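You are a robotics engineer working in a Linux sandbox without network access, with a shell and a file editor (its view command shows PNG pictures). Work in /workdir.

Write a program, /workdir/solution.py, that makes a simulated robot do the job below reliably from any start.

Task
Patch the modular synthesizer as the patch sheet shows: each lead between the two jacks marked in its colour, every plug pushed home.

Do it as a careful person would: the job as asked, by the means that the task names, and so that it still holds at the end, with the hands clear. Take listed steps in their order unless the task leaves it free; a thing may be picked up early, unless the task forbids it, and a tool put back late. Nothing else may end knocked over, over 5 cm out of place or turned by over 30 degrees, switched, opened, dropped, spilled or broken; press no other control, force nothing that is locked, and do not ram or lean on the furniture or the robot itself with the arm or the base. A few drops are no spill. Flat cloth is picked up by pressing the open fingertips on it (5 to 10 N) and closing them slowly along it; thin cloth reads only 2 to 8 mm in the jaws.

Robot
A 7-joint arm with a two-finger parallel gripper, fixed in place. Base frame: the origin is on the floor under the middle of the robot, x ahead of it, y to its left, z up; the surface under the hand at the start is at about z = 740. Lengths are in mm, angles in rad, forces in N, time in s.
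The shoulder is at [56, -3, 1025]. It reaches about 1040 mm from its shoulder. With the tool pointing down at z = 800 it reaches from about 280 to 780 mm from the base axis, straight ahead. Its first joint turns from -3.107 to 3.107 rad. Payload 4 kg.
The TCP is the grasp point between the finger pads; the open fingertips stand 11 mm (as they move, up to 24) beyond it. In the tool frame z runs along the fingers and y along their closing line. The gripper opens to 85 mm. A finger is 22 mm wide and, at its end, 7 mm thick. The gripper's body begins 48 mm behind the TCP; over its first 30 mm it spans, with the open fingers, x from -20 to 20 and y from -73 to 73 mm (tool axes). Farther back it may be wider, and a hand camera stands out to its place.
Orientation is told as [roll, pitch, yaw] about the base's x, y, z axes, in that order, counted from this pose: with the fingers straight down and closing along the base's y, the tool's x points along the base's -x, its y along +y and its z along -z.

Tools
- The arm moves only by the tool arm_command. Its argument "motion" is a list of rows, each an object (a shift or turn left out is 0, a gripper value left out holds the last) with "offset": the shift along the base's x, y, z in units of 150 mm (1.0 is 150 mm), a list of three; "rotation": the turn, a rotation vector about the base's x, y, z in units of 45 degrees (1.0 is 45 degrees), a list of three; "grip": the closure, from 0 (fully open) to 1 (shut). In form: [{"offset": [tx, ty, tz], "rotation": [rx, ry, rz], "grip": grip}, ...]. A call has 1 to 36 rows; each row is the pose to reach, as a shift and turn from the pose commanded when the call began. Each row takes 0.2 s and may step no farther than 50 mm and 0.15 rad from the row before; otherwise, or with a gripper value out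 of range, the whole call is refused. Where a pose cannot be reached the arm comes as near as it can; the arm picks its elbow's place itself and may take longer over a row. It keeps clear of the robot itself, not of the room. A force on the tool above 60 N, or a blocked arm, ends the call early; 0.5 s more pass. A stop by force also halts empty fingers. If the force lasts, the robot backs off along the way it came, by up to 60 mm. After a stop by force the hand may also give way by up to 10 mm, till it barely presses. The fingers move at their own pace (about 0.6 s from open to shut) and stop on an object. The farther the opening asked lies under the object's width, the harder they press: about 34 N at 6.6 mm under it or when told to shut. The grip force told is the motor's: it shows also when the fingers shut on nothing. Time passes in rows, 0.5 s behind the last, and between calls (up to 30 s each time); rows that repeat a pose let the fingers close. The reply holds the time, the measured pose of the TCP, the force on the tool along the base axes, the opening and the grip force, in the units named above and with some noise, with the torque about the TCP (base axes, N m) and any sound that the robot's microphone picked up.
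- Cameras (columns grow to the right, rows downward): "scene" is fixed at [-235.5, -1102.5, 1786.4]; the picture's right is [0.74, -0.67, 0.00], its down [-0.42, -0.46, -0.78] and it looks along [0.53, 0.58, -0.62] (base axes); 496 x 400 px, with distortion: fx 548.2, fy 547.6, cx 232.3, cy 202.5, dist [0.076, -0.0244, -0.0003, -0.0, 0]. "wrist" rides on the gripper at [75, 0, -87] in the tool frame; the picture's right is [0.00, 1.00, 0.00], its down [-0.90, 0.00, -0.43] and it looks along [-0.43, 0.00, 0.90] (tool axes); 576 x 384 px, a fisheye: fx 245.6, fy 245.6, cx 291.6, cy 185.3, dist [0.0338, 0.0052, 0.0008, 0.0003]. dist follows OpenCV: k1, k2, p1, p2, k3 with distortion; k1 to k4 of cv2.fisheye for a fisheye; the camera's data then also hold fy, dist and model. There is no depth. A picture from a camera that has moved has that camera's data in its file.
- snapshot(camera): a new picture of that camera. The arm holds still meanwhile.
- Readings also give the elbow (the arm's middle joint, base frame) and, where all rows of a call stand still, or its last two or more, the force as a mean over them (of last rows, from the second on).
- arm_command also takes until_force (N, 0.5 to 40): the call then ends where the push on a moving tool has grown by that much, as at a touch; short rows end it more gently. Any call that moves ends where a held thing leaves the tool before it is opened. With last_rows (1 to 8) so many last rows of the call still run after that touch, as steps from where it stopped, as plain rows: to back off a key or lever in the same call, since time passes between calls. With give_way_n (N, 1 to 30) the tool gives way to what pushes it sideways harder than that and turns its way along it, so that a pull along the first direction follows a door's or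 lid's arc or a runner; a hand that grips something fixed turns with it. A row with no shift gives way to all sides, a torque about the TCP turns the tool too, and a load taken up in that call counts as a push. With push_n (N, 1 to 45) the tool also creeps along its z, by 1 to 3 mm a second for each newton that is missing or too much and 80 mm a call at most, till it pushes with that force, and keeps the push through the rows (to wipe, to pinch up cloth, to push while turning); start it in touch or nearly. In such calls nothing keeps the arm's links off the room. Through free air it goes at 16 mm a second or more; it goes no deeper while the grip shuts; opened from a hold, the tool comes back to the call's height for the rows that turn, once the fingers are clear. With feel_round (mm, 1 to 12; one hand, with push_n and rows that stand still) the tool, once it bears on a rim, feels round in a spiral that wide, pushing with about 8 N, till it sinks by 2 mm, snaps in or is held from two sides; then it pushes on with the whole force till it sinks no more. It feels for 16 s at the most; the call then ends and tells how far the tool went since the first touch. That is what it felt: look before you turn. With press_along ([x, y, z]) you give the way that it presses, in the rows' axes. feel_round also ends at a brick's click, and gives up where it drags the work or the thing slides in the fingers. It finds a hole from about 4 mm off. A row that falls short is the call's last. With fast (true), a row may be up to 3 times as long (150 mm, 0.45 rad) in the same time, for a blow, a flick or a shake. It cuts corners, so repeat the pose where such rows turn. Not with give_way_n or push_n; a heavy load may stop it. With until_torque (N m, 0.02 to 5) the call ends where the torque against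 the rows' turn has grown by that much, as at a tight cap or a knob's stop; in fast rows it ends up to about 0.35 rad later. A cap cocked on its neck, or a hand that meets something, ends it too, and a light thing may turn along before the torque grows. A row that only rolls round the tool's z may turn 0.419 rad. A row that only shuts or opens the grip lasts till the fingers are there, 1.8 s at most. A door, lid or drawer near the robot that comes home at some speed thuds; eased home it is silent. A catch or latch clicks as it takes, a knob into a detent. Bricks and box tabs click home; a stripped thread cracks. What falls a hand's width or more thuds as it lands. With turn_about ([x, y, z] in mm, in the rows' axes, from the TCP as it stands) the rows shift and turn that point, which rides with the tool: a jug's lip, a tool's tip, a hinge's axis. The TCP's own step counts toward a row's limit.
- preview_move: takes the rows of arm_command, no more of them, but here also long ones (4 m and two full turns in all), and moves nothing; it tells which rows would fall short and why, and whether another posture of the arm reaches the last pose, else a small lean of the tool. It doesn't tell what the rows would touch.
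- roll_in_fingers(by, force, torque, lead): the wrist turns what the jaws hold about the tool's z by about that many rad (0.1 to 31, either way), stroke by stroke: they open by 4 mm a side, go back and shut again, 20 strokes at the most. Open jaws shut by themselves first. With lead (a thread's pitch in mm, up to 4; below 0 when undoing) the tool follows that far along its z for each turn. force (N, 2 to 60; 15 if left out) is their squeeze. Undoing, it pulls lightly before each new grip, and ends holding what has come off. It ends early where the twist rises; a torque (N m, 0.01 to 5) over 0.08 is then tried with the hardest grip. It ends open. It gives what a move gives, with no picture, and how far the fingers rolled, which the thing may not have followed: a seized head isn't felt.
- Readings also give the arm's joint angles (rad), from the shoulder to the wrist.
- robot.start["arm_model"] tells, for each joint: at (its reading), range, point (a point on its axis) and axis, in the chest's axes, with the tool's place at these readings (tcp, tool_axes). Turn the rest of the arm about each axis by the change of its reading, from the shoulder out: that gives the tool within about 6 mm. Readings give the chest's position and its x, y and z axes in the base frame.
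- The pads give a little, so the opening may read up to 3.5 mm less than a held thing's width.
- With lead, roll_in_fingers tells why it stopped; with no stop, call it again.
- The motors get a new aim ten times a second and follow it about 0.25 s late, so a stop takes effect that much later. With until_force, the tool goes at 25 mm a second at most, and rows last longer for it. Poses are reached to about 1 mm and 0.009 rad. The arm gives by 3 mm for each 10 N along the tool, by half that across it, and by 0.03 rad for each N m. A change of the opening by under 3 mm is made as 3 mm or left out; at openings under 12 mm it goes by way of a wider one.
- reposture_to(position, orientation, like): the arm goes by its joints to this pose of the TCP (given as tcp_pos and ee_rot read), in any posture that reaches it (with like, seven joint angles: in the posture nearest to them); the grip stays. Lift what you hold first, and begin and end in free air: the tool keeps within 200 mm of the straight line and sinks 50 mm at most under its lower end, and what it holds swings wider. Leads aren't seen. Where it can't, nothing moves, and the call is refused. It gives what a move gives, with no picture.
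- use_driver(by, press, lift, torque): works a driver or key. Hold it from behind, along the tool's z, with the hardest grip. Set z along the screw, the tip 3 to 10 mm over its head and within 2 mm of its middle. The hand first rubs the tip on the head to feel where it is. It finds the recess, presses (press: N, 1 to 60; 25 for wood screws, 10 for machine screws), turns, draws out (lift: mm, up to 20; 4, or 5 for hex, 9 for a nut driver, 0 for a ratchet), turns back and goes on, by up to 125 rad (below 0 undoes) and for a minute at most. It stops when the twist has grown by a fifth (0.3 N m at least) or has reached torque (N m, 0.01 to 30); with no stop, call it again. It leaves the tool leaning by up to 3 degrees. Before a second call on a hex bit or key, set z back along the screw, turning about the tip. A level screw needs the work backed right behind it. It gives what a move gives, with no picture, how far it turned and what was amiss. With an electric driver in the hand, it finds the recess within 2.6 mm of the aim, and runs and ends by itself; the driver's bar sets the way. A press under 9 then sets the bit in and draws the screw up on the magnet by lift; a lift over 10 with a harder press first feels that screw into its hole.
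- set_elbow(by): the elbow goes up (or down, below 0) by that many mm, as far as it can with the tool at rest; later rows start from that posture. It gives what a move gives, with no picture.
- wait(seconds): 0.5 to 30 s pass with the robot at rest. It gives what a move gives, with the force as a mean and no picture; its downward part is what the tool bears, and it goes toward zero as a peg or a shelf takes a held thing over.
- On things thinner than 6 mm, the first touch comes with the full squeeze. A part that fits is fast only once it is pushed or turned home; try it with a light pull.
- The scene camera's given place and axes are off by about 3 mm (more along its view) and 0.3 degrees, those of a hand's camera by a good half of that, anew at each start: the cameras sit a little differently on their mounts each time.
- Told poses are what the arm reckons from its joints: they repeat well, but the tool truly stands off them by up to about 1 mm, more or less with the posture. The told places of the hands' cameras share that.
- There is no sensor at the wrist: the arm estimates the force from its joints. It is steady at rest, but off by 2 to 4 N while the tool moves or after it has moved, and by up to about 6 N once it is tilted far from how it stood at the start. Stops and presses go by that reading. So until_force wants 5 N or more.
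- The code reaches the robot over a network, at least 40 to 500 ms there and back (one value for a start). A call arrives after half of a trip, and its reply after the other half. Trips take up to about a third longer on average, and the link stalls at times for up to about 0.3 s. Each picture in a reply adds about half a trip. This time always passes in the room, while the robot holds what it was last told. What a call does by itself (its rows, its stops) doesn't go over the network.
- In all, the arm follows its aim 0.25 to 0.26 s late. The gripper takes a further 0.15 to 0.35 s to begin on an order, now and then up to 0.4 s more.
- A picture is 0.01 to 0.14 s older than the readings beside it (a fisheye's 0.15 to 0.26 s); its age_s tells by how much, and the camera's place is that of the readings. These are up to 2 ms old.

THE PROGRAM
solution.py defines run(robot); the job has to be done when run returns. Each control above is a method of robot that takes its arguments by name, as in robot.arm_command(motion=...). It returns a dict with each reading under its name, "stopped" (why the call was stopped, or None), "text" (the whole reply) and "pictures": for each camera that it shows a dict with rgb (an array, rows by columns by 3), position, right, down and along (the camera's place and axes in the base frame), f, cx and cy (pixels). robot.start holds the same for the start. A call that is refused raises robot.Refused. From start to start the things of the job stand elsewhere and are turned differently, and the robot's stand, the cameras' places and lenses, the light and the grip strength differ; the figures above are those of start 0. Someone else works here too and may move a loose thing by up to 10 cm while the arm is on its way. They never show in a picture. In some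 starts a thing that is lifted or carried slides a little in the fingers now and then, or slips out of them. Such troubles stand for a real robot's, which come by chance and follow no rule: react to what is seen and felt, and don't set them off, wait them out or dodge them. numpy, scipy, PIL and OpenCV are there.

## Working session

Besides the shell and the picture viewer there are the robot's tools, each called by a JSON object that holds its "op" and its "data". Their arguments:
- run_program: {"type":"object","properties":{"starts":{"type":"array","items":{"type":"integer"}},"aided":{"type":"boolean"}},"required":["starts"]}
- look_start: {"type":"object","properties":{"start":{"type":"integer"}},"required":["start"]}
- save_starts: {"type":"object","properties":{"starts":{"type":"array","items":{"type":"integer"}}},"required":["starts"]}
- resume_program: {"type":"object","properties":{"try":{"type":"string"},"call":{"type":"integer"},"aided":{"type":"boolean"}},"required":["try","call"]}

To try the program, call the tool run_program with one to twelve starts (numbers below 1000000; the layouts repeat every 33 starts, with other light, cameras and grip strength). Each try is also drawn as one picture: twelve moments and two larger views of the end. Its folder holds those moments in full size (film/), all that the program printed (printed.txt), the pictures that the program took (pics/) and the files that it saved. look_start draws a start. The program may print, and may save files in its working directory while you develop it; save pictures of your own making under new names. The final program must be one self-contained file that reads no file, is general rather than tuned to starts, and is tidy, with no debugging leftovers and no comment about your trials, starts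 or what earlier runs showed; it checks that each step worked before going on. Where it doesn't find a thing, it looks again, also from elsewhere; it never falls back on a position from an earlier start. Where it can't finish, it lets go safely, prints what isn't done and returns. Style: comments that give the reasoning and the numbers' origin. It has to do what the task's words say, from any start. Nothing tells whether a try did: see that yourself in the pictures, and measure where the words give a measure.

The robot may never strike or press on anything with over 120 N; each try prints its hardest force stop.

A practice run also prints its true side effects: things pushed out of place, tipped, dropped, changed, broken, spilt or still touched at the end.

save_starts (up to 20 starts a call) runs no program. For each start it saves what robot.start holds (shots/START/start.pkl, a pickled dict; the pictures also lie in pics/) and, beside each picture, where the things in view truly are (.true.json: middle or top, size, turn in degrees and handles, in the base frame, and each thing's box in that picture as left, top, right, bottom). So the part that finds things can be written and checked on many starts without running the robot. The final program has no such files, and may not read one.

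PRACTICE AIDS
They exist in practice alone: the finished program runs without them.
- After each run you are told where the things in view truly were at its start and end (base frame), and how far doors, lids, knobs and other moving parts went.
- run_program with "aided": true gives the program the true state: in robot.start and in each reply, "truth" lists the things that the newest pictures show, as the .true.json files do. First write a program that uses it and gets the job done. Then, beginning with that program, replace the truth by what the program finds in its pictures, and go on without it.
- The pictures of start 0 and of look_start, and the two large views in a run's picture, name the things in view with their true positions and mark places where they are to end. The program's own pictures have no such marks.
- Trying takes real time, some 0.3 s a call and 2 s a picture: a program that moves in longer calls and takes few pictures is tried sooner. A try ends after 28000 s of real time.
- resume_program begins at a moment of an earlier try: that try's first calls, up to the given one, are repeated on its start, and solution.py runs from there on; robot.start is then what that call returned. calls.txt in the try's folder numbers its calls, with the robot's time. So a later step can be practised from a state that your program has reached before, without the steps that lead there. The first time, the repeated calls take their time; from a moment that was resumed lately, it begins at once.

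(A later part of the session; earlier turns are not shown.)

```bash
cd /workdir; cat src/d1_leads.py
```

```text
# ---- Finding plugs and cables -------------------------------------------------
MAP_Z = BOARD_Z + PLUG_R        # the height of a plug that lies on its board


def plug_parts(along, across):
    """Cover (0 to 1) of a plug's pin, barrel and tail; `along` counts from the barrel's middle to the pin."""
    def step(inside):
        return 0.5 + 0.5 * np.tanh(inside / 1.4)

    pin = step(2 - abs(across)) * step(PIN / 2 - abs(along - (BARREL + PIN) / 2))
    barrel = step(PLUG_R - abs(across)) * step(BARREL / 2 - abs(along))
    tail = step(np.interp(along, [-26, -14], [2, 4]) - abs(across)) * step(-BARREL / 2 - along)
    return pin, barrel, tail


def barrel_end(view, colour, track, where=True):
    """The row of a track of points at which a barrel's colour ends, or None."""
    way = TINTS[colour] - GREY
    share = ((tint(sample(view.rgb, view.pixel(track))) - GREY) @ way).mean(1) / (way @ way)
    fall = -np.gradient(blur(share[None], 3)[0]) * where
    return fall.argmax() if fall.max() > 0.02 else None     # per quarter millimetre: an edge, not shading


def mesh(back, front, right, left):
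    """(along, across) of a rectangle's points, a millimetre apart."""
    return np.meshgrid(np.arange(back, front + 0.5), np.arange(right, left + 0.5))


class Spot:
    """A barrel's middle with the way of its pin, or a point of a cable with the way to its plug.

    `pitch` counts downward."""

    def __init__(self, middle, heading, pitch=0.0):
        self.middle, self.heading, self.pitch = np.array(middle, float), heading, pitch
        self.axis = np.cos(pitch) * unit(heading) - np.sin(pitch) * UP

    def point(self, along, across=0.0, sight=-UP):
        """Across is to the left, and square to the line of `sight`."""
        along, across = np.broadcast_arrays(along, across)
        left = np.cross(self.axis, sight)
        return self.middle + along[..., None] * self.axis + across[..., None] * left / np.linalg.norm(left)

    def underside(self):
        """Height of a barrel's lowest point."""
        return self.middle[2] - PLUG_R * np.cos(self.pitch) - BARREL / 2 * abs(np.sin(self.pitch))

    def shifted(self, along):
        return Spot(self.point(along), self.heading, self.pitch)

    def distance(self, point):
        return np.linalg.norm((self.middle - point)[:2])


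class Ground:
    """A hand-camera picture laid flat at the height of the plugs, a pixel to the millimetre."""

    def __init__(self, view, centre, half, solids):
        self.eye, self.corner = view.pos, np.asarray(centre)[:2] - half
        x, y = np.meshgrid(*2 * [np.arange(2.0 * half)])
        pixels = view.pixel(np.dstack([x + self.corner[0], y + self.corner[1], np.full_like(x, MAP_Z)]))
        seen = sample(view.clear, pixels)
        self.seen = seen.astype(np.float32)
        for corners in solids:      # where the sight ends on something else than the table
            cv2.fillConvexPoly(seen, cv2.convexHull(self.index(corners).round().astype(np.int32)), 0)
        table = seen > 0
        tints = tint(sample(blur(view.rgb, 0.7), pixels))
        self.rgb = sample(blur(view.rgb, 0.7), pixels)  # DEV
        greyish = table & (np.linalg.norm(tints - GREY, axis=2) < 0.14)
        if greyish.sum() > 2000:    # the table gives the white balance
            tints -= np.median(tints[greyish], 0) - GREY

        def length(vectors):
            return np.hypot(vectors[..., 0], vectors[..., 1])

        # Leads are thin, so a wide median gives the surface under them. Under strong colours
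        # and off the table, that surface continues its surroundings, and fades to the panel's grey.
        woodiness = (tints - GREY) @ (WOOD - GREY) / np.sum((WOOD - GREY) ** 2)
        plain = table & (length(tints - GREY - np.clip(woodiness, -0.3, 1.6)[..., None] * (WOOD - GREY)) < 0.2)
        weight = plain.astype(np.float32)
        around = (blur(tints * weight[..., None], 6) + 1e-4 * GREY) / (blur(weight, 6)[..., None] + 1e-4)
        filled = np.clip(128.5 + 100 * np.where(plain[..., None], tints, around), 0, 255).astype(np.uint8)
        surface = np.dstack([cv2.medianBlur(filled[..., i].copy(), 31) for i in (0, 1)]).astype(np.float32) / 100 - 1.28

        # Each pixel is that surface blended with one other thing: a lead in its full
        # colour, a lead paled by gloss, or plain table or wood.
        excess = tints - surface

        def misfit(target, most):
            way = np.float32(target) - surface
            share = np.clip(np.einsum("ijk,ijk->ij", excess, way) / (length(way) ** 2 + 1e-6), 0, most)
            return length(excess - share[..., None] * way)

        misfits = {colour: np.minimum(misfit(full, 1.6), misfit(GREY + 0.72 * (full - GREY), 1.2) + 0.02)
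                   for colour, full in TINTS.items()}
        grey = misfit(GREY, 1.15)
        least = np.min([*misfits.values(), grey, misfit(WOOD, 1.15)], 0)

        def share(target, off):
            contrast = np.maximum(length(np.float32(target) - surface), 0.3)
            return self.seen * np.minimum(length(excess) / contrast, 1) * np.exp(-((off - least) / 0.05) ** 2)

        self.share = {colour: share(full, misfits[colour]) for colour, full in TINTS.items()}
        self.metal = share(GREY, grey) * table * (length(surface - np.float32(GREY)) > 0.2)    # pins show on wood

        # Boards are convex, so the hull of their wood also covers leads and glare on them.
        wood = ((blur(woodiness, 1) > 0.35) & table & (np.max(list(self.share.values()), 0) < 0.55)).astype(np.uint8)
        for step, size in ((cv2.MORPH_OPEN, 15), (cv2.MORPH_CLOSE, 25)):
            wood = cv2.morphologyEx(wood, step, disc(size))
        self.board = np.zeros_like(weight)
        for outline in cv2.findContours(wood, cv2.RETR_EXTERNAL, cv2.CHAIN_APPROX_SIMPLE)[0]:
            if cv2.contourArea(outline) > 1500:
                cv2.fillConvexPoly(self.board, cv2.convexHull(outline), 1)

    def index(self, points):
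        """Where the lines of sight through these points meet the map."""
        sight = np.asarray(points) - self.eye
        scale = (MAP_Z - self.eye[2]) / np.minimum(sight[..., 2:], -15)
        return self.eye[:2] - self.corner + scale * sight[..., :2]

    def at(self, layer, points):
        return sample(layer, self.index(points))


class Sight:
    """The leads in space, from the maps of one or more pictures of the table round `centre`."""

    def __init__(self, views, bench, centre, half):
        self.views, self.bench, self.centre, self.half = views, bench, centre, half
        self.grounds = [Ground(view, centre, half + 70, bench.solids()) for view in views]

    def at(self, layers, points):
        return np.array([ground.at(layer, points) for ground, layer in zip(self.grounds, layers)])

    @cached_property
    def tops(self):
        """For each colour, a map (1.5 mm to the pixel) of the greatest height at which all pictures show it."""
        steps = np.arange(-self.half, self.half, 1.5)
        x, y = np.meshgrid(self.centre[0] + steps, self.centre[1] + steps)
        tops = {colour: np.zeros(x.shape, np.float32) for colour in TINTS}
        layers = {colour: [ground.share[colour] + 1 - ground.seen for ground in self.grounds] for colour in TINTS}
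        for z in np.arange(TABLE_Z + 1.5, HIGH_Z + 12, 3):
            where = [np.float32(ground.index(np.dstack([x, y, np.full_like(x, z)]))) for ground in self.grounds]
            seen = sum(sample(ground.seen, xy) for ground, xy in zip(self.grounds, where)) > 1.9
            for colour, top in tops.items():
                shares = [cv2.remap(layer, xy, None, cv2.INTER_LINEAR, borderValue=1)
                          for layer, xy in zip(layers[colour], where)]
                top[seen & (np.min(shares, 0) > 0.42)] = z
        return tops

    def cluttered(self, points, above, colours):
        """Whether a lead of these colours passes over some of these points, higher than `above`."""
        where = ((points - self.centre)[..., :2] + self.half) / 1.5
        # Six square millimetres are a cable's width for a short way; fewer are noise.
        return any((sample(self.tops[colour], where.round()) > above).sum() > 6 for colour in colours)

    def on_board(self, points):
        """The share of these points that lie over a board."""
        points = np.array(points) * [1, 1, 0] + BOARD_Z * UP
        return np.median([ground.at(ground.board, points).mean() for ground in self.grounds])

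    def level(self, spot):
        return BOARD_Z if self.on_board(spot.point(*mesh(-5, 5, -2, 2))) > 0.5 else TABLE_Z

    def patches(self, layers, plug, along, across):
        """Each picture's layer round a plug, as if seen square on."""
        return np.array([ground.at(layer, plug.point(along, across, plug.middle - ground.eye))
                         for ground, layer in zip(self.grounds, layers)])

    def plugs(self, colour, heights=(MAP_Z,), pitch=0.0):
        """The loose plugs of this colour, the best match first.

        Medians over the pictures drop what only one of them puts at a place."""
        # A thin lead of a cool colour blurs with wood into the grey of a pin.
        warm = (TINTS[colour] - WOOD) @ (GREY - WOOD) < 0
        layers = [ground.share[colour] - warm * ground.metal for ground in self.grounds]
        # Candidates are blobs as wide as a barrel, at the height where the pictures agree best.
        steps = np.arange(-self.half, self.half, 2.0)
        box = np.stack(np.meshgrid(self.centre[0] + steps, self.centre[1] + steps, heights), -1)
        blobs = np.median(self.at([blur(layer.clip(0), 3.5) - blur(layer, 9) for layer in layers], box), 0)
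        best = blobs.max(2)
        peaks = zip(*np.nonzero((best == cv2.dilate(best, np.ones((9, 9)))) & (best > 0.05)))
        peaks = [box[peak][blobs[peak].argmax()] for peak in sorted(peaks, key=lambda peak: -best[peak])]
        peaks = [peak for peak in peaks if self.bench.distance(peak) > 6][:25]
        guesses = [guess for peak in peaks for guess in self._guesses(layers, peak)]
        fits, tried = [], []
        self.notes = []  # DEV
        for _, guess in sorted(guesses, key=lambda guess: -guess[0]):
            guess = Spot(guess.middle, guess.heading, pitch)
            new = all(np.linalg.norm(guess.point(20) - other.point(20)) > 3 for other in tried)
            if new and len(tried) < 8 and self._shows_plug(layers, guess, 0.6):
                tried.append(guess)
                fits.append(self._refine(layers, guess))
        found = []
        for match, plug in sorted(fits, key=lambda fit: -fit[0]):
            self._shows_plug(layers, plug, 1.0)  # DEV
            self.notes.append((match, *self.last, plug))  # DEV
            # A plug in the open matches at over 0.8; a near neighbour or a cable across it costs up to 0.2.
            apart = all(plug.distance(other.middle) > 2 * PLUG_R + 1 for other in found)
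            if match > (0.7 if found else 0.6) and apart and self._shows_plug(layers, plug, 1.0):
                found.append(plug)
        return found

    def _shows_plug(self, layers, plug, strictness):
        """A bent cable matches nearly as well. Only at a plug does the colour end,
        and grow wider than a cable or carry a pin."""
        def fused(along, across):
            return np.median(self.patches(layers, plug, along, across), 0)

        turn = np.linspace(-2, 2, 25)
        beyond = fused(BARREL / 2 + 11 * np.cos(turn), 11 * np.sin(turn)).max()
        tail = fused(*mesh(-36, -24, -7, 7)).clip(0)
        depth, width = np.median(tail.max(0)), np.median(tail.sum(0))
        barrel = np.percentile(fused(*mesh(-11, 11, -7, 7)).clip(0).sum(0), 25)
        front = fused(*mesh(17, 25, -6, 6)).mean(1)
        pin = front[[0, 1, -2, -1]].mean() - front[5:8].mean()
        self.last = (depth, beyond / (depth + 1e-3), barrel, barrel / (width + 1e-3), pin)  # DEV
        # The bounds lie midway between plug and cable: beyond a plug 0.1 of its colour is left and beyond
        # a bend 0.9; a barrel shows twice as wide as its cable; a pin on wood stands out by 0.5.
        return (depth > 0.25 * strictness and beyond * strictness < 0.6 * depth
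                and (barrel > 1.3 * strictness * width or pin > 0.25 * strictness))

    def _guesses(self, layers, near):
        """The level plugs that match best near a point, as (correlation, plug): one by its
        barrel, and one by its pin and tail, since gloss can make a barrel look like wood."""
        pin, barrel, tail = plug_parts(*mesh(-28, 30, -10, 10))
        around = Spot(near, 0).point(*mesh(-60, 60, -60, 60))
        fused = np.median(self.at(layers, around), 0)
        headings = range(0, 360, 10)
        # Room for a shift of 12 mm back, 22 mm ahead and 6 mm aside.
        turned = [cv2.warpAffine(fused, cv2.getRotationMatrix2D((60, 60), degrees, 1), (121, 121))[44:77, 20:113]
                  for degrees in headings]
        for shape in (barrel + tail, 0.3 * barrel + tail - pin):
            scores = np.array([cv2.matchTemplate(patch, np.float32(shape), cv2.TM_CCOEFF_NORMED) for patch in turned])
            turn, row, col = np.unravel_index(scores.argmax(), scores.shape)
            heading = rad(headings[turn])
            yield scores.max(), Spot(Spot(near, heading).point(col - 12.0, row - 6.0), heading)

    def _refine(self, layers, plug):
        """Fit a plug's place in space to all pictures, as (match, plug).

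        Light and gloss shade each part in a way of its own, anew in each picture."""
        along, across = mesh(-28, 30, -10, 10)
        pin, barrel, tail = plug_parts(along, across)
        parts = [np.ones_like(pin), pin, tail, barrel, barrel * across, barrel * across ** 2]
        basis = np.linalg.qr(np.column_stack([part.ravel() for part in parts]))[0]
        level = self.level(plug)

        def moved(p):
            x, y, turn, z, pitch = np.append(p, [0, 0])[:5]
            return Spot(plug.middle + [x, y, z], wrap(plug.heading + turn / 15), plug.pitch + pitch / 15)

        def misfit(p):
            patches = self.patches(layers, moved(p), along, across).reshape(len(layers), -1)
            patches -= patches.mean(1, keepdims=True)
            patches /= np.linalg.norm(patches, axis=1, keepdims=True) + 1e-3
            # A plug tends to lie level on the surface, and cannot sink into it.
            afloat = moved(p).underside() - level
            habits = [0.06 * np.tanh(afloat / 6), 0.08 * np.clip(afloat + 2, -4, 0), 0.15 * moved(p).pitch]
            return np.append(patches - patches @ basis @ basis.T, habits)

        def slopes(p):
            return np.column_stack([misfit(p + h) - misfit(p - h) for h in 0.5 * np.eye(len(p))])

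        def fit(*height):
            """Gloss can draw a guess to the barrel's shaded side, so begin at the best of a few shifts and turns."""
            starts = ([*(aside * unit(plug.heading + np.pi / 2))[:2], turn, *height]
                      for aside in (0, -2.5, 2.5) for turn in (0, -1.3, 1.3))
            start = min(starts, key=lambda p: np.sum(misfit(p) ** 2))
            return least_squares(misfit, start, slopes, max_nfev=10, xtol=1e-2)

        # One picture alone tells neither height nor pitch. With more, a second fit starts from the surface.
        fits = [fit(0, 0), fit(level - plug.underside(), 0)] if len(layers) > 1 else [fit()]
        result = min(fits, key=lambda result: result.cost)
        return 1 - np.sum(result.fun[:-3] ** 2) / len(layers), moved(result.x)

    def settled(self, plug):
        """The plug laid level and onto the surface, if it is within the errors of sight of that."""
        # The drooping tail reads as 2.5 degrees of upward pitch.
        pitch = plug.pitch + rad(2.5)
        plug = Spot(plug.middle, plug.heading, pitch if abs(pitch) > rad(6) else 0.0)
        afloat = plug.underside() - self.level(plug)
        return Spot(plug.middle - afloat * (afloat < 5) * UP, plug.heading, plug.pitch)

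    def cable(self, colour, plug, length):
        """The plug's cable as far as it shows, a spot every 5 mm.

        The 150 most promising ways are followed at once, so that a hidden
        stretch or a crossing does not lead the search astray."""
        layers = []
        for ground in self.grounds:     # where another lead shows, this one may lie under it
            hidden = 0.4 * blur(np.minimum(sum(ground.share.values()), 0.7), 1.5)
            layers.append(np.log(np.clip(np.maximum(ground.share[colour], hidden), 0.06, 0.7) / 0.06))
        # A step of 5 mm may turn by 0.55 at most, a bend of 9 mm radius; turning and sinking in cost.
        turns = np.array([(0, 0)] + [size * unit(i * np.pi / 4)[:2] for size in (0.12, 0.3, 0.55) for i in range(8)])
        start = plug.point(-BARREL / 2 - BOOT) + np.array(list(product((-2, 0, 2), repeat=3)))
        paths, ways, scores = start[:, None], np.tile(-plug.axis, (len(start), 1)), np.zeros(len(start))
        for _ in range(int(length / 5)):
            left = np.cross(UP, ways)
            left /= np.linalg.norm(left, axis=1, keepdims=True) + 1e-6
            ways = ways[:, None] + turns @ np.stack([left, np.cross(ways, left)], 1)
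            ways /= np.linalg.norm(ways, axis=2, keepdims=True)
            ends = paths[:, -1:] + 5 * ways
            seen = self.at(layers, [ends, ends - 2.5 * ways]).mean((0, 1))
            scores = (scores[:, None] + seen - 1.3 * (turns ** 2).sum(1) - 3 * (ends[..., 2] < TABLE_Z - 2)).ravel()
            ends, ways, best = ends.reshape(-1, 3), ways.reshape(-1, 3), np.argsort(-scores)[:1000]
            cells = np.column_stack([ends[best] / 1.5, 4 * ways[best]]).round()
            best = best[np.sort(np.unique(cells, axis=0, return_index=True)[1])[:150]]
            paths = np.concatenate([paths[best // len(turns)], ends[best, None]], 1)
            ways, scores = ways[best], scores[best]
        path = paths[0]
        shown = np.median(self.at([ground.share[colour] for ground in self.grounds], path), 0) > 0.25
        path = path[:max(np.argmax(np.cumsum(shown - 0.6)) + 1, 2)]
        back = -np.gradient(blur(path, 1e-3, 1.2), axis=0)
        return [Spot(point, np.arctan2(way[1], way[0]), -np.arctan2(way[2], np.hypot(*way[:2])))
                for point, way in zip(path, back)]
```

```bash
cd /workdir; cat src/e_arm.py src/f_bench.py src/a1_head.py src/a2_hand.py; cat t10.py
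```

```text
# ---- Moving the arm -------------------------------------------------------------
HAND_DOWN = np.diag([-1.0, 1.0, -1.0])      # the tool's axes where ee_rot reads zero
WRIST_BACK = 309.5                          # TCP to wrist centre, from the arm's model


class Trouble(Exception):
    """A step did not go as planned; the caller makes the hand safe and tries anew."""


class Pose:
    """The hand, told by the middle of its fingertips.

    The fingers close across `heading`, and the camera is on that side. `tilt`
    leans the wrist back from it; `roll` leans the wrist to the right."""

    def __init__(self, tips, heading, tilt=0.0, roll=0.0):
        self.tips, self.heading, self.tilt, self.roll = np.array(tips, float), heading, tilt, roll
        self.axes = Rotation.from_euler("ZXY", [heading, roll, -tilt]).as_matrix() @ np.diag([1.0, -1, -1])
        self.tcp = self.tips - FINGERTIP * self.axes[:, 2]
        self.wrist = self.tcp - WRIST_BACK * self.axes[:, 2]

    @classmethod
    def of_tool(cls, tcp, axes):
        heading, roll, lift = Rotation.from_matrix(axes @ np.diag([1.0, -1, -1])).as_euler("ZXY")
        return cls(tcp + FINGERTIP * axes[:, 2], heading, -lift, roll)

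    @classmethod
    def placing(cls, tool_point, target, heading, tilt=0.0, roll=0.0):
        """The pose that brings a point of the tool frame to `target`."""
        pose = cls(np.zeros(3), heading, tilt, roll)
        return pose.shifted(target - pose.point(tool_point))

    def point(self, tool_points):
        return self.tcp + np.asarray(tool_points) @ self.axes.T

    def shifted(self, by):
        return Pose(self.tips + by, self.heading, self.tilt, self.roll)

    def raised(self, by):
        """Higher by so much, along the way in which the hand is rolled."""
        return self.shifted(by * (UP + np.tan(self.roll) * unit(self.heading - np.pi / 2)))

    def at_height(self, z):
        return self.raised(z - self.tips[2])


class Arm:
    """Moves by absolute poses. `aim` is the commanded pose, from which the robot counts its rows."""

    def __init__(self, robot):
        self.robot = robot
        self.opening = 85.0
        self.mount = np.zeros(3)
        self._read(robot.start)
        self.aim = self.pose
        model = robot.start["arm_model"]
        self.shoulder = np.array(robot.start["chest position"]) + [*model["point"][0][:2], 0]

    def _read(self, reply):
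        self.reply = reply
        axes = Rotation.from_euler("xyz", reply["ee_rot"]).as_matrix() @ HAND_DOWN
        self.pose = Pose.of_tool(np.array(reply["tcp_pos"], float), axes)
        self.force = np.array(reply["force"], float)
        self.width = reply["grip_width"]
        self.joints = reply["joint angles"]
        log(reply)
        self.heard = " ".join(line for line in reply["text"].splitlines() if line.startswith("heard"))

    def _call(self, control, **arguments):
        try:
            self._read(getattr(self.robot, control)(**arguments))
        except self.robot.Refused as refusal:
            self.aim = self.pose
            raise Trouble(f"the robot refused a move: {refusal}") from None

    def bearing(self, point):
        return np.arctan2(*(np.asarray(point) - self.shoulder)[1::-1])

    def twist(self, pose):
        """About how far the last joint is turned from its middle at this pose."""
        return wrap(pose.heading - self.bearing(pose.wrist))

    def reaches(self, pose):
        # Links of 421 and 314 mm span 243 to 735 mm within the elbow's range;
        # the last joint ends at 175 degrees. Each bound keeps a margin.
        span = np.linalg.norm(pose.wrist - self.shoulder)
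        return 256 < span < 724 and abs(self.twist(pose)) < rad(160)

    def elbow_out(self, pose):
        """With the wrist nearer than a forearm to the point above the shoulder, the elbow flips."""
        return np.linalg.norm(pose.wrist - self.shoulder - 421 * UP) > 330

    def within_reach(self, pose):
        """The pose, shifted on its level where the arm would be overstretched or fold into itself."""
        span = pose.wrist - self.shoulder
        out = np.linalg.norm(span[:2])
        near, far = np.sqrt(np.maximum(np.array([254, 726]) ** 2 - span[2] ** 2, 150 ** 2))
        return pose.shifted((np.clip(out, near, far) - out) * unit(self.bearing(pose.wrist)))

    def route(self, waypoints, step):
        """Poses at most `step` mm and 0.12 rad apart, within a row's 50 mm and 0.15 rad.

        The last joint never wraps round."""
        def numbers(pose):
            return np.array([*pose.tips, self.bearing(pose.wrist) + self.twist(pose), pose.tilt, pose.roll])

        poses, last = [self.aim], numbers(self.aim)
        for waypoint in waypoints:
            change = numbers(waypoint) - last
            turn = np.abs(change[3:]).sum()
            count = int(max(1, np.ceil((np.linalg.norm(change[:3]) + FINGERTIP * turn) / step), np.ceil(turn / 0.12)))
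            for p in last + np.outer(np.arange(1, count + 1) / count, change):
                pose = self.within_reach(Pose(p[:3], *p[3:]))
                # Keeping within reach can stretch a step beyond what a row may take.
                jump = pose.tcp - poses[-1].tcp
                parts = int(np.linalg.norm(jump) / 48) + 1
                poses += [pose.shifted(-jump * left / parts) for left in reversed(range(parts))]
            last = last + change
        return poses[1:]

    def move(self, *waypoints, step=40.0, opening=None, hold=0, **options):
        """Go through the waypoints; returns why the robot stopped early, if an option let it."""
        if opening is not None:
            self.opening = opening
        poses = self.route(waypoints or [self.aim], step)
        poses += poses[-1:] * hold
        while poses:
            rows, start = [], self.aim
            while poses and len(rows) < 36:
                turn = Rotation.from_matrix(poses[0].axes @ start.axes.T).as_rotvec()
                if np.linalg.norm(turn) > 2.8:      # a rotation vector jumps at half a turn
                    break
                self.aim = poses.pop(0)
                rows.append({"offset": ((self.aim.tcp - start.tcp) / 150).tolist(),
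                             "rotation": (turn / (np.pi / 4)).tolist(), "grip": 1 - self.opening / 85})
            self._call("arm_command", motion=rows, **options)
            stopped = self.reply["stopped"]
            short = np.linalg.norm(self.pose.tips - self.aim.tips) > 16     # more than the arm gives under 40 N
            if stopped or short or "push_n" in options:
                self.aim = self.pose
            if stopped and ("limit" in stopped or "blocked" in stopped or not options):
                raise Trouble(stopped)
            if stopped or "push_n" in options:
                return stopped
            if short:
                raise Trouble("the arm fell short of its aim")
        return None

    def unwind(self, pose):
        """Go by the joints to `pose`, elbow up and the last joint near its middle."""
        bearing = self.bearing(pose.wrist)
        like = [bearing, 0.3, 0.0, 1.7, 0.0, 1.1, self.twist(pose)]
        orientation = Rotation.from_matrix(pose.axes @ HAND_DOWN).as_euler("xyz")
        self._call("reposture_to", position=pose.tcp.tolist(), orientation=orientation.tolist(),
                   like=[float(angle) for angle in like])
        self.aim = self.pose

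    def look(self, camera="wrist"):
        view = View(self.robot.snapshot(camera=camera)["pictures"][camera], self.width, self.mount)
        if view.fisheye:
            # At rest in free air, the hand is where it was told to be: renew the
            # book-keeping of the commanded pose, which each stop blurs a little.
            self.aim = self.pose = Pose.of_tool(view.tcp, view.tool_axes)
        return view


# ---- What stands on the table ---------------------------------------------------
MATCHES = 0.62      # correlation, midway between a drawing's on its own face (0.9) and on other things (0.3)


class Bench:
    """The case with its knobs and plugs, and the sheet: what the hand has to keep clear of."""

    def __init__(self):
        self.case = self.sheet = None
        self.plugged = {}       # jack: colour

    def blocks(self):
        """Everything tall, as boxes (frame, low corner, high corner)."""
        blocks = [(self.case, (-CASE_HALF, -CASE_DEPTH, TABLE_Z), (CASE_HALF, 0, CASE_TOP)),
                  (self.case, (-153, 0, KNOB_Z - 10), (153, 16, KNOB_Z + 10))]
        blocks += [(self.case, (k * PITCH - PLUG_R, 0, jack_z(k) - PLUG_R),
                    (k * PITCH + PLUG_R, BARREL + 2 * BOOT, jack_z(k) + PLUG_R)) for k in self.plugged]
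        if self.sheet:
            blocks.append((self.sheet, (-SHEET_HALF, -30, TABLE_Z), (SHEET_HALF, 0, SHEET_TOP)))
        return blocks

    def solids(self):
        """Corners of what hides the ground, 5 mm wider for the errors of sight, and of the floor."""
        solids = [frame.point(*np.array(list(product(*zip(np.subtract(low, 5), np.add(high, 5))))).T)
                  for frame, low, high in self.blocks()]
        return solids + [self.case.point(*np.array(list(product((-2000, 2000), (TABLE_FRONT, 2000), [BOARD_Z]))).T)]

    def distance(self, points):
        """How near the nearest of these points comes to anything tall."""
        gaps = []
        for frame, low, high in self.blocks():
            local = frame.local(np.atleast_2d(points))
            gaps.append(np.square(np.clip(local, low, high) - local).sum(1).min() ** 0.5)
        return min(gaps)

    def clearance(self, pose, opening):
        return self.distance(pose.point(hand_cloud(opening))) if self.distance(pose.tcp) < 230 else np.inf

    def find_case(self, view):
        """Search a whole picture for the panel; true where it is found."""
        # The panel faces the robot, somewhere in the half circle that the arm reaches.
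        _, face = sweep(view, PANEL, np.zeros(3), rad(np.arange(-75, 76, 3)), np.arange(330, 850, 5))
        return self.track_case(view, face)

    def track_case(self, view, near=None):
        """Renew the case's place from a picture; true where the panel matches."""
        # Coloured pixels are leads in front of the panel, and are left out.
        leads = np.linalg.norm(tint(blur(view.rgb, 1)) - GREY, axis=2) > 0.42
        usable = cv2.dilate(leads.astype(np.uint8), np.ones((5, 5))) == 0 if view.fisheye else None
        score, face = align(view, PANEL, near or self.case, 165, 792, CASE_TOP + 4, usable,
                            (3.0, 1.5, 0.7) if view.fisheye else (1.5, 0.7))
        log(f"case {score:.2f} {face.xy.round(1)} {np.degrees(face.heading):.2f}")
        if score > MATCHES:
            self.case = face
        return score > MATCHES


"""Patch the modular synthesizer as its patch sheet shows.

The panel is found by matching a drawing of it, and the sheet's coloured dots tell
which lead belongs in which jacks. Each plug is then found from three viewpoints,
gripped across its barrel from above, felt into its jack and twisted home. Where a
plug lies so that the fingers cannot take it, its cable is drawn into the open first.
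At the end every jack is looked at, and whatever is not home is done again.

Lengths are in mm, forces in N and angles in rad. Places on the table are told from
the panel: u runs along it to the right, d out of it.
"""
from contextlib import suppress
from functools import cached_property, lru_cache, partial
from itertools import combinations, permutations, product

import numpy as np
import cv2
from scipy.optimize import least_squares, linear_sum_assignment
from scipy.spatial.transform import Rotation

UP = np.array([0.0, 0.0, 1.0])
rad = np.radians

# ---- Dimensions (mm), measured in rectified hand-camera pictures ----------
TABLE_Z, BOARD_Z = 740.0, 748.0
PIN, BARREL, BOOT = 14.0, 28.0, 8.0     # a plug's three parts, from its tip
PLUG_R = 5.5
LEAD = 395.0                            # cable between the two plugs
# Five 64 mm modules; the 15 jacks zigzag between two rows. Jack k (-7..7) is
# k pitches right of the panel's middle, odd ones in the upper row.
JACKS = range(-7, 8)
PITCH = 64.0 / 3
LOW_Z, HIGH_Z, KNOB_Z, CASE_TOP = 810.5, 844.5, 778.0, 885.2
OUTPUT_JACKS = (-7, -6, -5, -2, 0, 1, 4, 7)     # these sit on black labels
CASE_HALF, CASE_DEPTH = 171.0, 130.0


def unit(heading):
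    return np.array([np.cos(heading), np.sin(heading), 0.0])


def wrap(angle):
    return (angle + np.pi) % (2 * np.pi) - np.pi


def jack_z(k):
    return HIGH_Z if k % 2 else LOW_Z


def blur(image, sigma, sigma_y=0):
    return cv2.GaussianBlur(image, (0, 0), sigma, sigmaY=sigma_y)


def sample(image, xy, border=cv2.BORDER_CONSTANT):
    """Bilinear look-up at an array of points whose last axis is (x, y)."""
    xy = np.asarray(xy, np.float32)
    flat = xy.reshape(-1, 2)
    count = len(flat)
    grid = np.resize(flat, (-(-count // 1024), 1024, 2))   # remap limits its sides
    values = cv2.remap(image, grid, None, cv2.INTER_LINEAR, borderMode=border)
    depth = image.shape[2:]
    return values.reshape((-1,) + depth)[:count].reshape(xy.shape[:-1] + depth)


def disc(size):
    return cv2.getStructuringElement(cv2.MORPH_ELLIPSE, (size, size))


# ---- The hand's shape (tool frame) ------------------------------------------
CAMERA_AT = np.array([75.0, 0.0, -87.0])    # place and axes as the robot's description gives them
CAMERA_AXES = np.array([[0, 1, 0], [-0.9026, 0, -0.4305], [-0.4305, 0, 0.9026]]).T
FINGERTIP = 24.5        # beyond the TCP at openings under 30 mm, measured by touching the table


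def finger_parts(opening):
    """Corners of the convex parts of both fingers and the palm.

    The outlines are those of a parallel linkage with 57 mm links, checked
    against the hand's own image in its camera."""
    gap = opening / 2
    swing = np.arcsin((gap - 4.6) / 57.1)
    tip = FINGERTIP - 57.1 * (1 - np.cos(swing))
    elbow = (30.6 + 31.8 * np.cos(0.59 - swing), -83 + 31.8 * np.sin(0.59 - swing))
    outlines = [
        (11.0, [(gap, tip), (gap + 7, tip), (gap + 12, tip - 13), (gap + 13, tip - 44), (gap, tip - 38)]),
        (13.5, [(gap + 3, tip - 42), (gap + 14, tip - 38), (gap + 31, tip - 46), (gap + 31, tip - 57),
                (gap + 3, tip - 51)]),
        (13.5, [(gap + 21, tip - 54), (gap + 31, tip - 46), (elbow[0] + 6, elbow[1] + 4),
                (elbow[0] + 6, elbow[1] - 6), (elbow[0] - 6, elbow[1] - 6)]),
        (19.5, [(gap + 2, tip - 40), (gap + 14, tip - 40), (19, -76), (6, -76)]),
        (19.5, [(0, -48), (20, -48), (elbow[0], elbow[1]), (37, -92), (0, -92)])]
    return [np.array([(x, side * y, z) for x in (-half, half) for y, z in outline])
            for half, outline in outlines for side in (-1, 1)]


@lru_cache(maxsize=None)
def hand_cloud(opening):
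    """Points on and in the whole hand, for clearance checks."""
    def box(*spans):
        return np.array(list(product(*spans)), float)

    def drum(radius, ends):
        return np.array([radius * unit(angle) + z * UP for angle in rad(np.arange(0, 360, 45)) for z in ends])

    # Camera, its bracket, the module above it, the plug box opposite, palm and wrist.
    parts = finger_parts(opening) + [
        box((58, 100), (-16, 16), (-120, -80)), box((30, 75), (-12, 12), (-125, -100)),
        box((30, 75), (-47, 47), (-175, -138)), box((-58, -35), (-20, 20), (-150, -105)),
        drum(42, (-76, -135)), drum(50, (-135, -210))]
    steps = np.linspace(0, 1, 6)[:, None]
    points = np.concatenate([a + steps * (b - a) for part in parts for a, b in combinations(part, 2)])
    return points[np.unique((points / 3).round(), axis=0, return_index=True)[1]]


from rp import *
from mv import paint
def at_time(run,t,col,pl={}):
    fs=[f for tt,c,f in snaps(run) if tt<=t+0.7][-3:]
    return dict(run=run,t=t,jack=0,col=col,pl=pl,case=case_of(run),plugs=[],fs=fs,nxt='')
r='runs/025_start244'
C=[at_time(r,189.6,'green'),at_time(r,296.2,'green'),at_time(r,234.8,'green')]
L=open(r+'/log.txt').read()
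for key in ('==== jack -3 pink',):
  for m in re.finditer(key,L):
    seg=L[m.end():]; seg=seg[:seg.index('notes')]; C.append(at_time(r,float(re.findall(r't=([\d.]+)',seg)[-1]),'pink'))
seg=L[[m.end() for m in re.finditer('==== jack 6 green',L)][2]:]; seg=seg[:seg.index('notes')]; C.append(at_time(r,float(re.findall(r't=([\d.]+)',seg)[-1]),'green'))
import t9
e=at_time('runs/022_start131',0,'pink'); e['fs']=t9.H['pair'][1]; C.append(e)
if __name__=='__main__':
  ims=[]
  for e in C:
    J,S=job(e); b=J.bench; t=time.time(); F=S.plugs(e['col'],np.arange(744,790,3.)); N=[]; t=time.time()-t
    for m in S.notes:
        if all(m[-1].distance(k[-1].middle)>4 for k in N): N.append(m)
    print(e['t'],'%.1fs'%t,' | '.join('%s%s %s h%.0f p%.0f'%('*'*(m[-1] in F),np.round(m[:-1],2),b.case.local(m[-1].middle).round(),np.degrees(wrap(m[-1].heading-b.case.heading)),np.degrees(m[-1].pitch)) for m in N[:5]))
    g=S.grounds[1]; ims.append(np.vstack([paint(g,e['col'])[130:390,130:390],g.rgb[130:390,130:390,::-1].astype(np.uint8)]))
  cv2.imwrite('v/z.png',np.hstack(ims))
```

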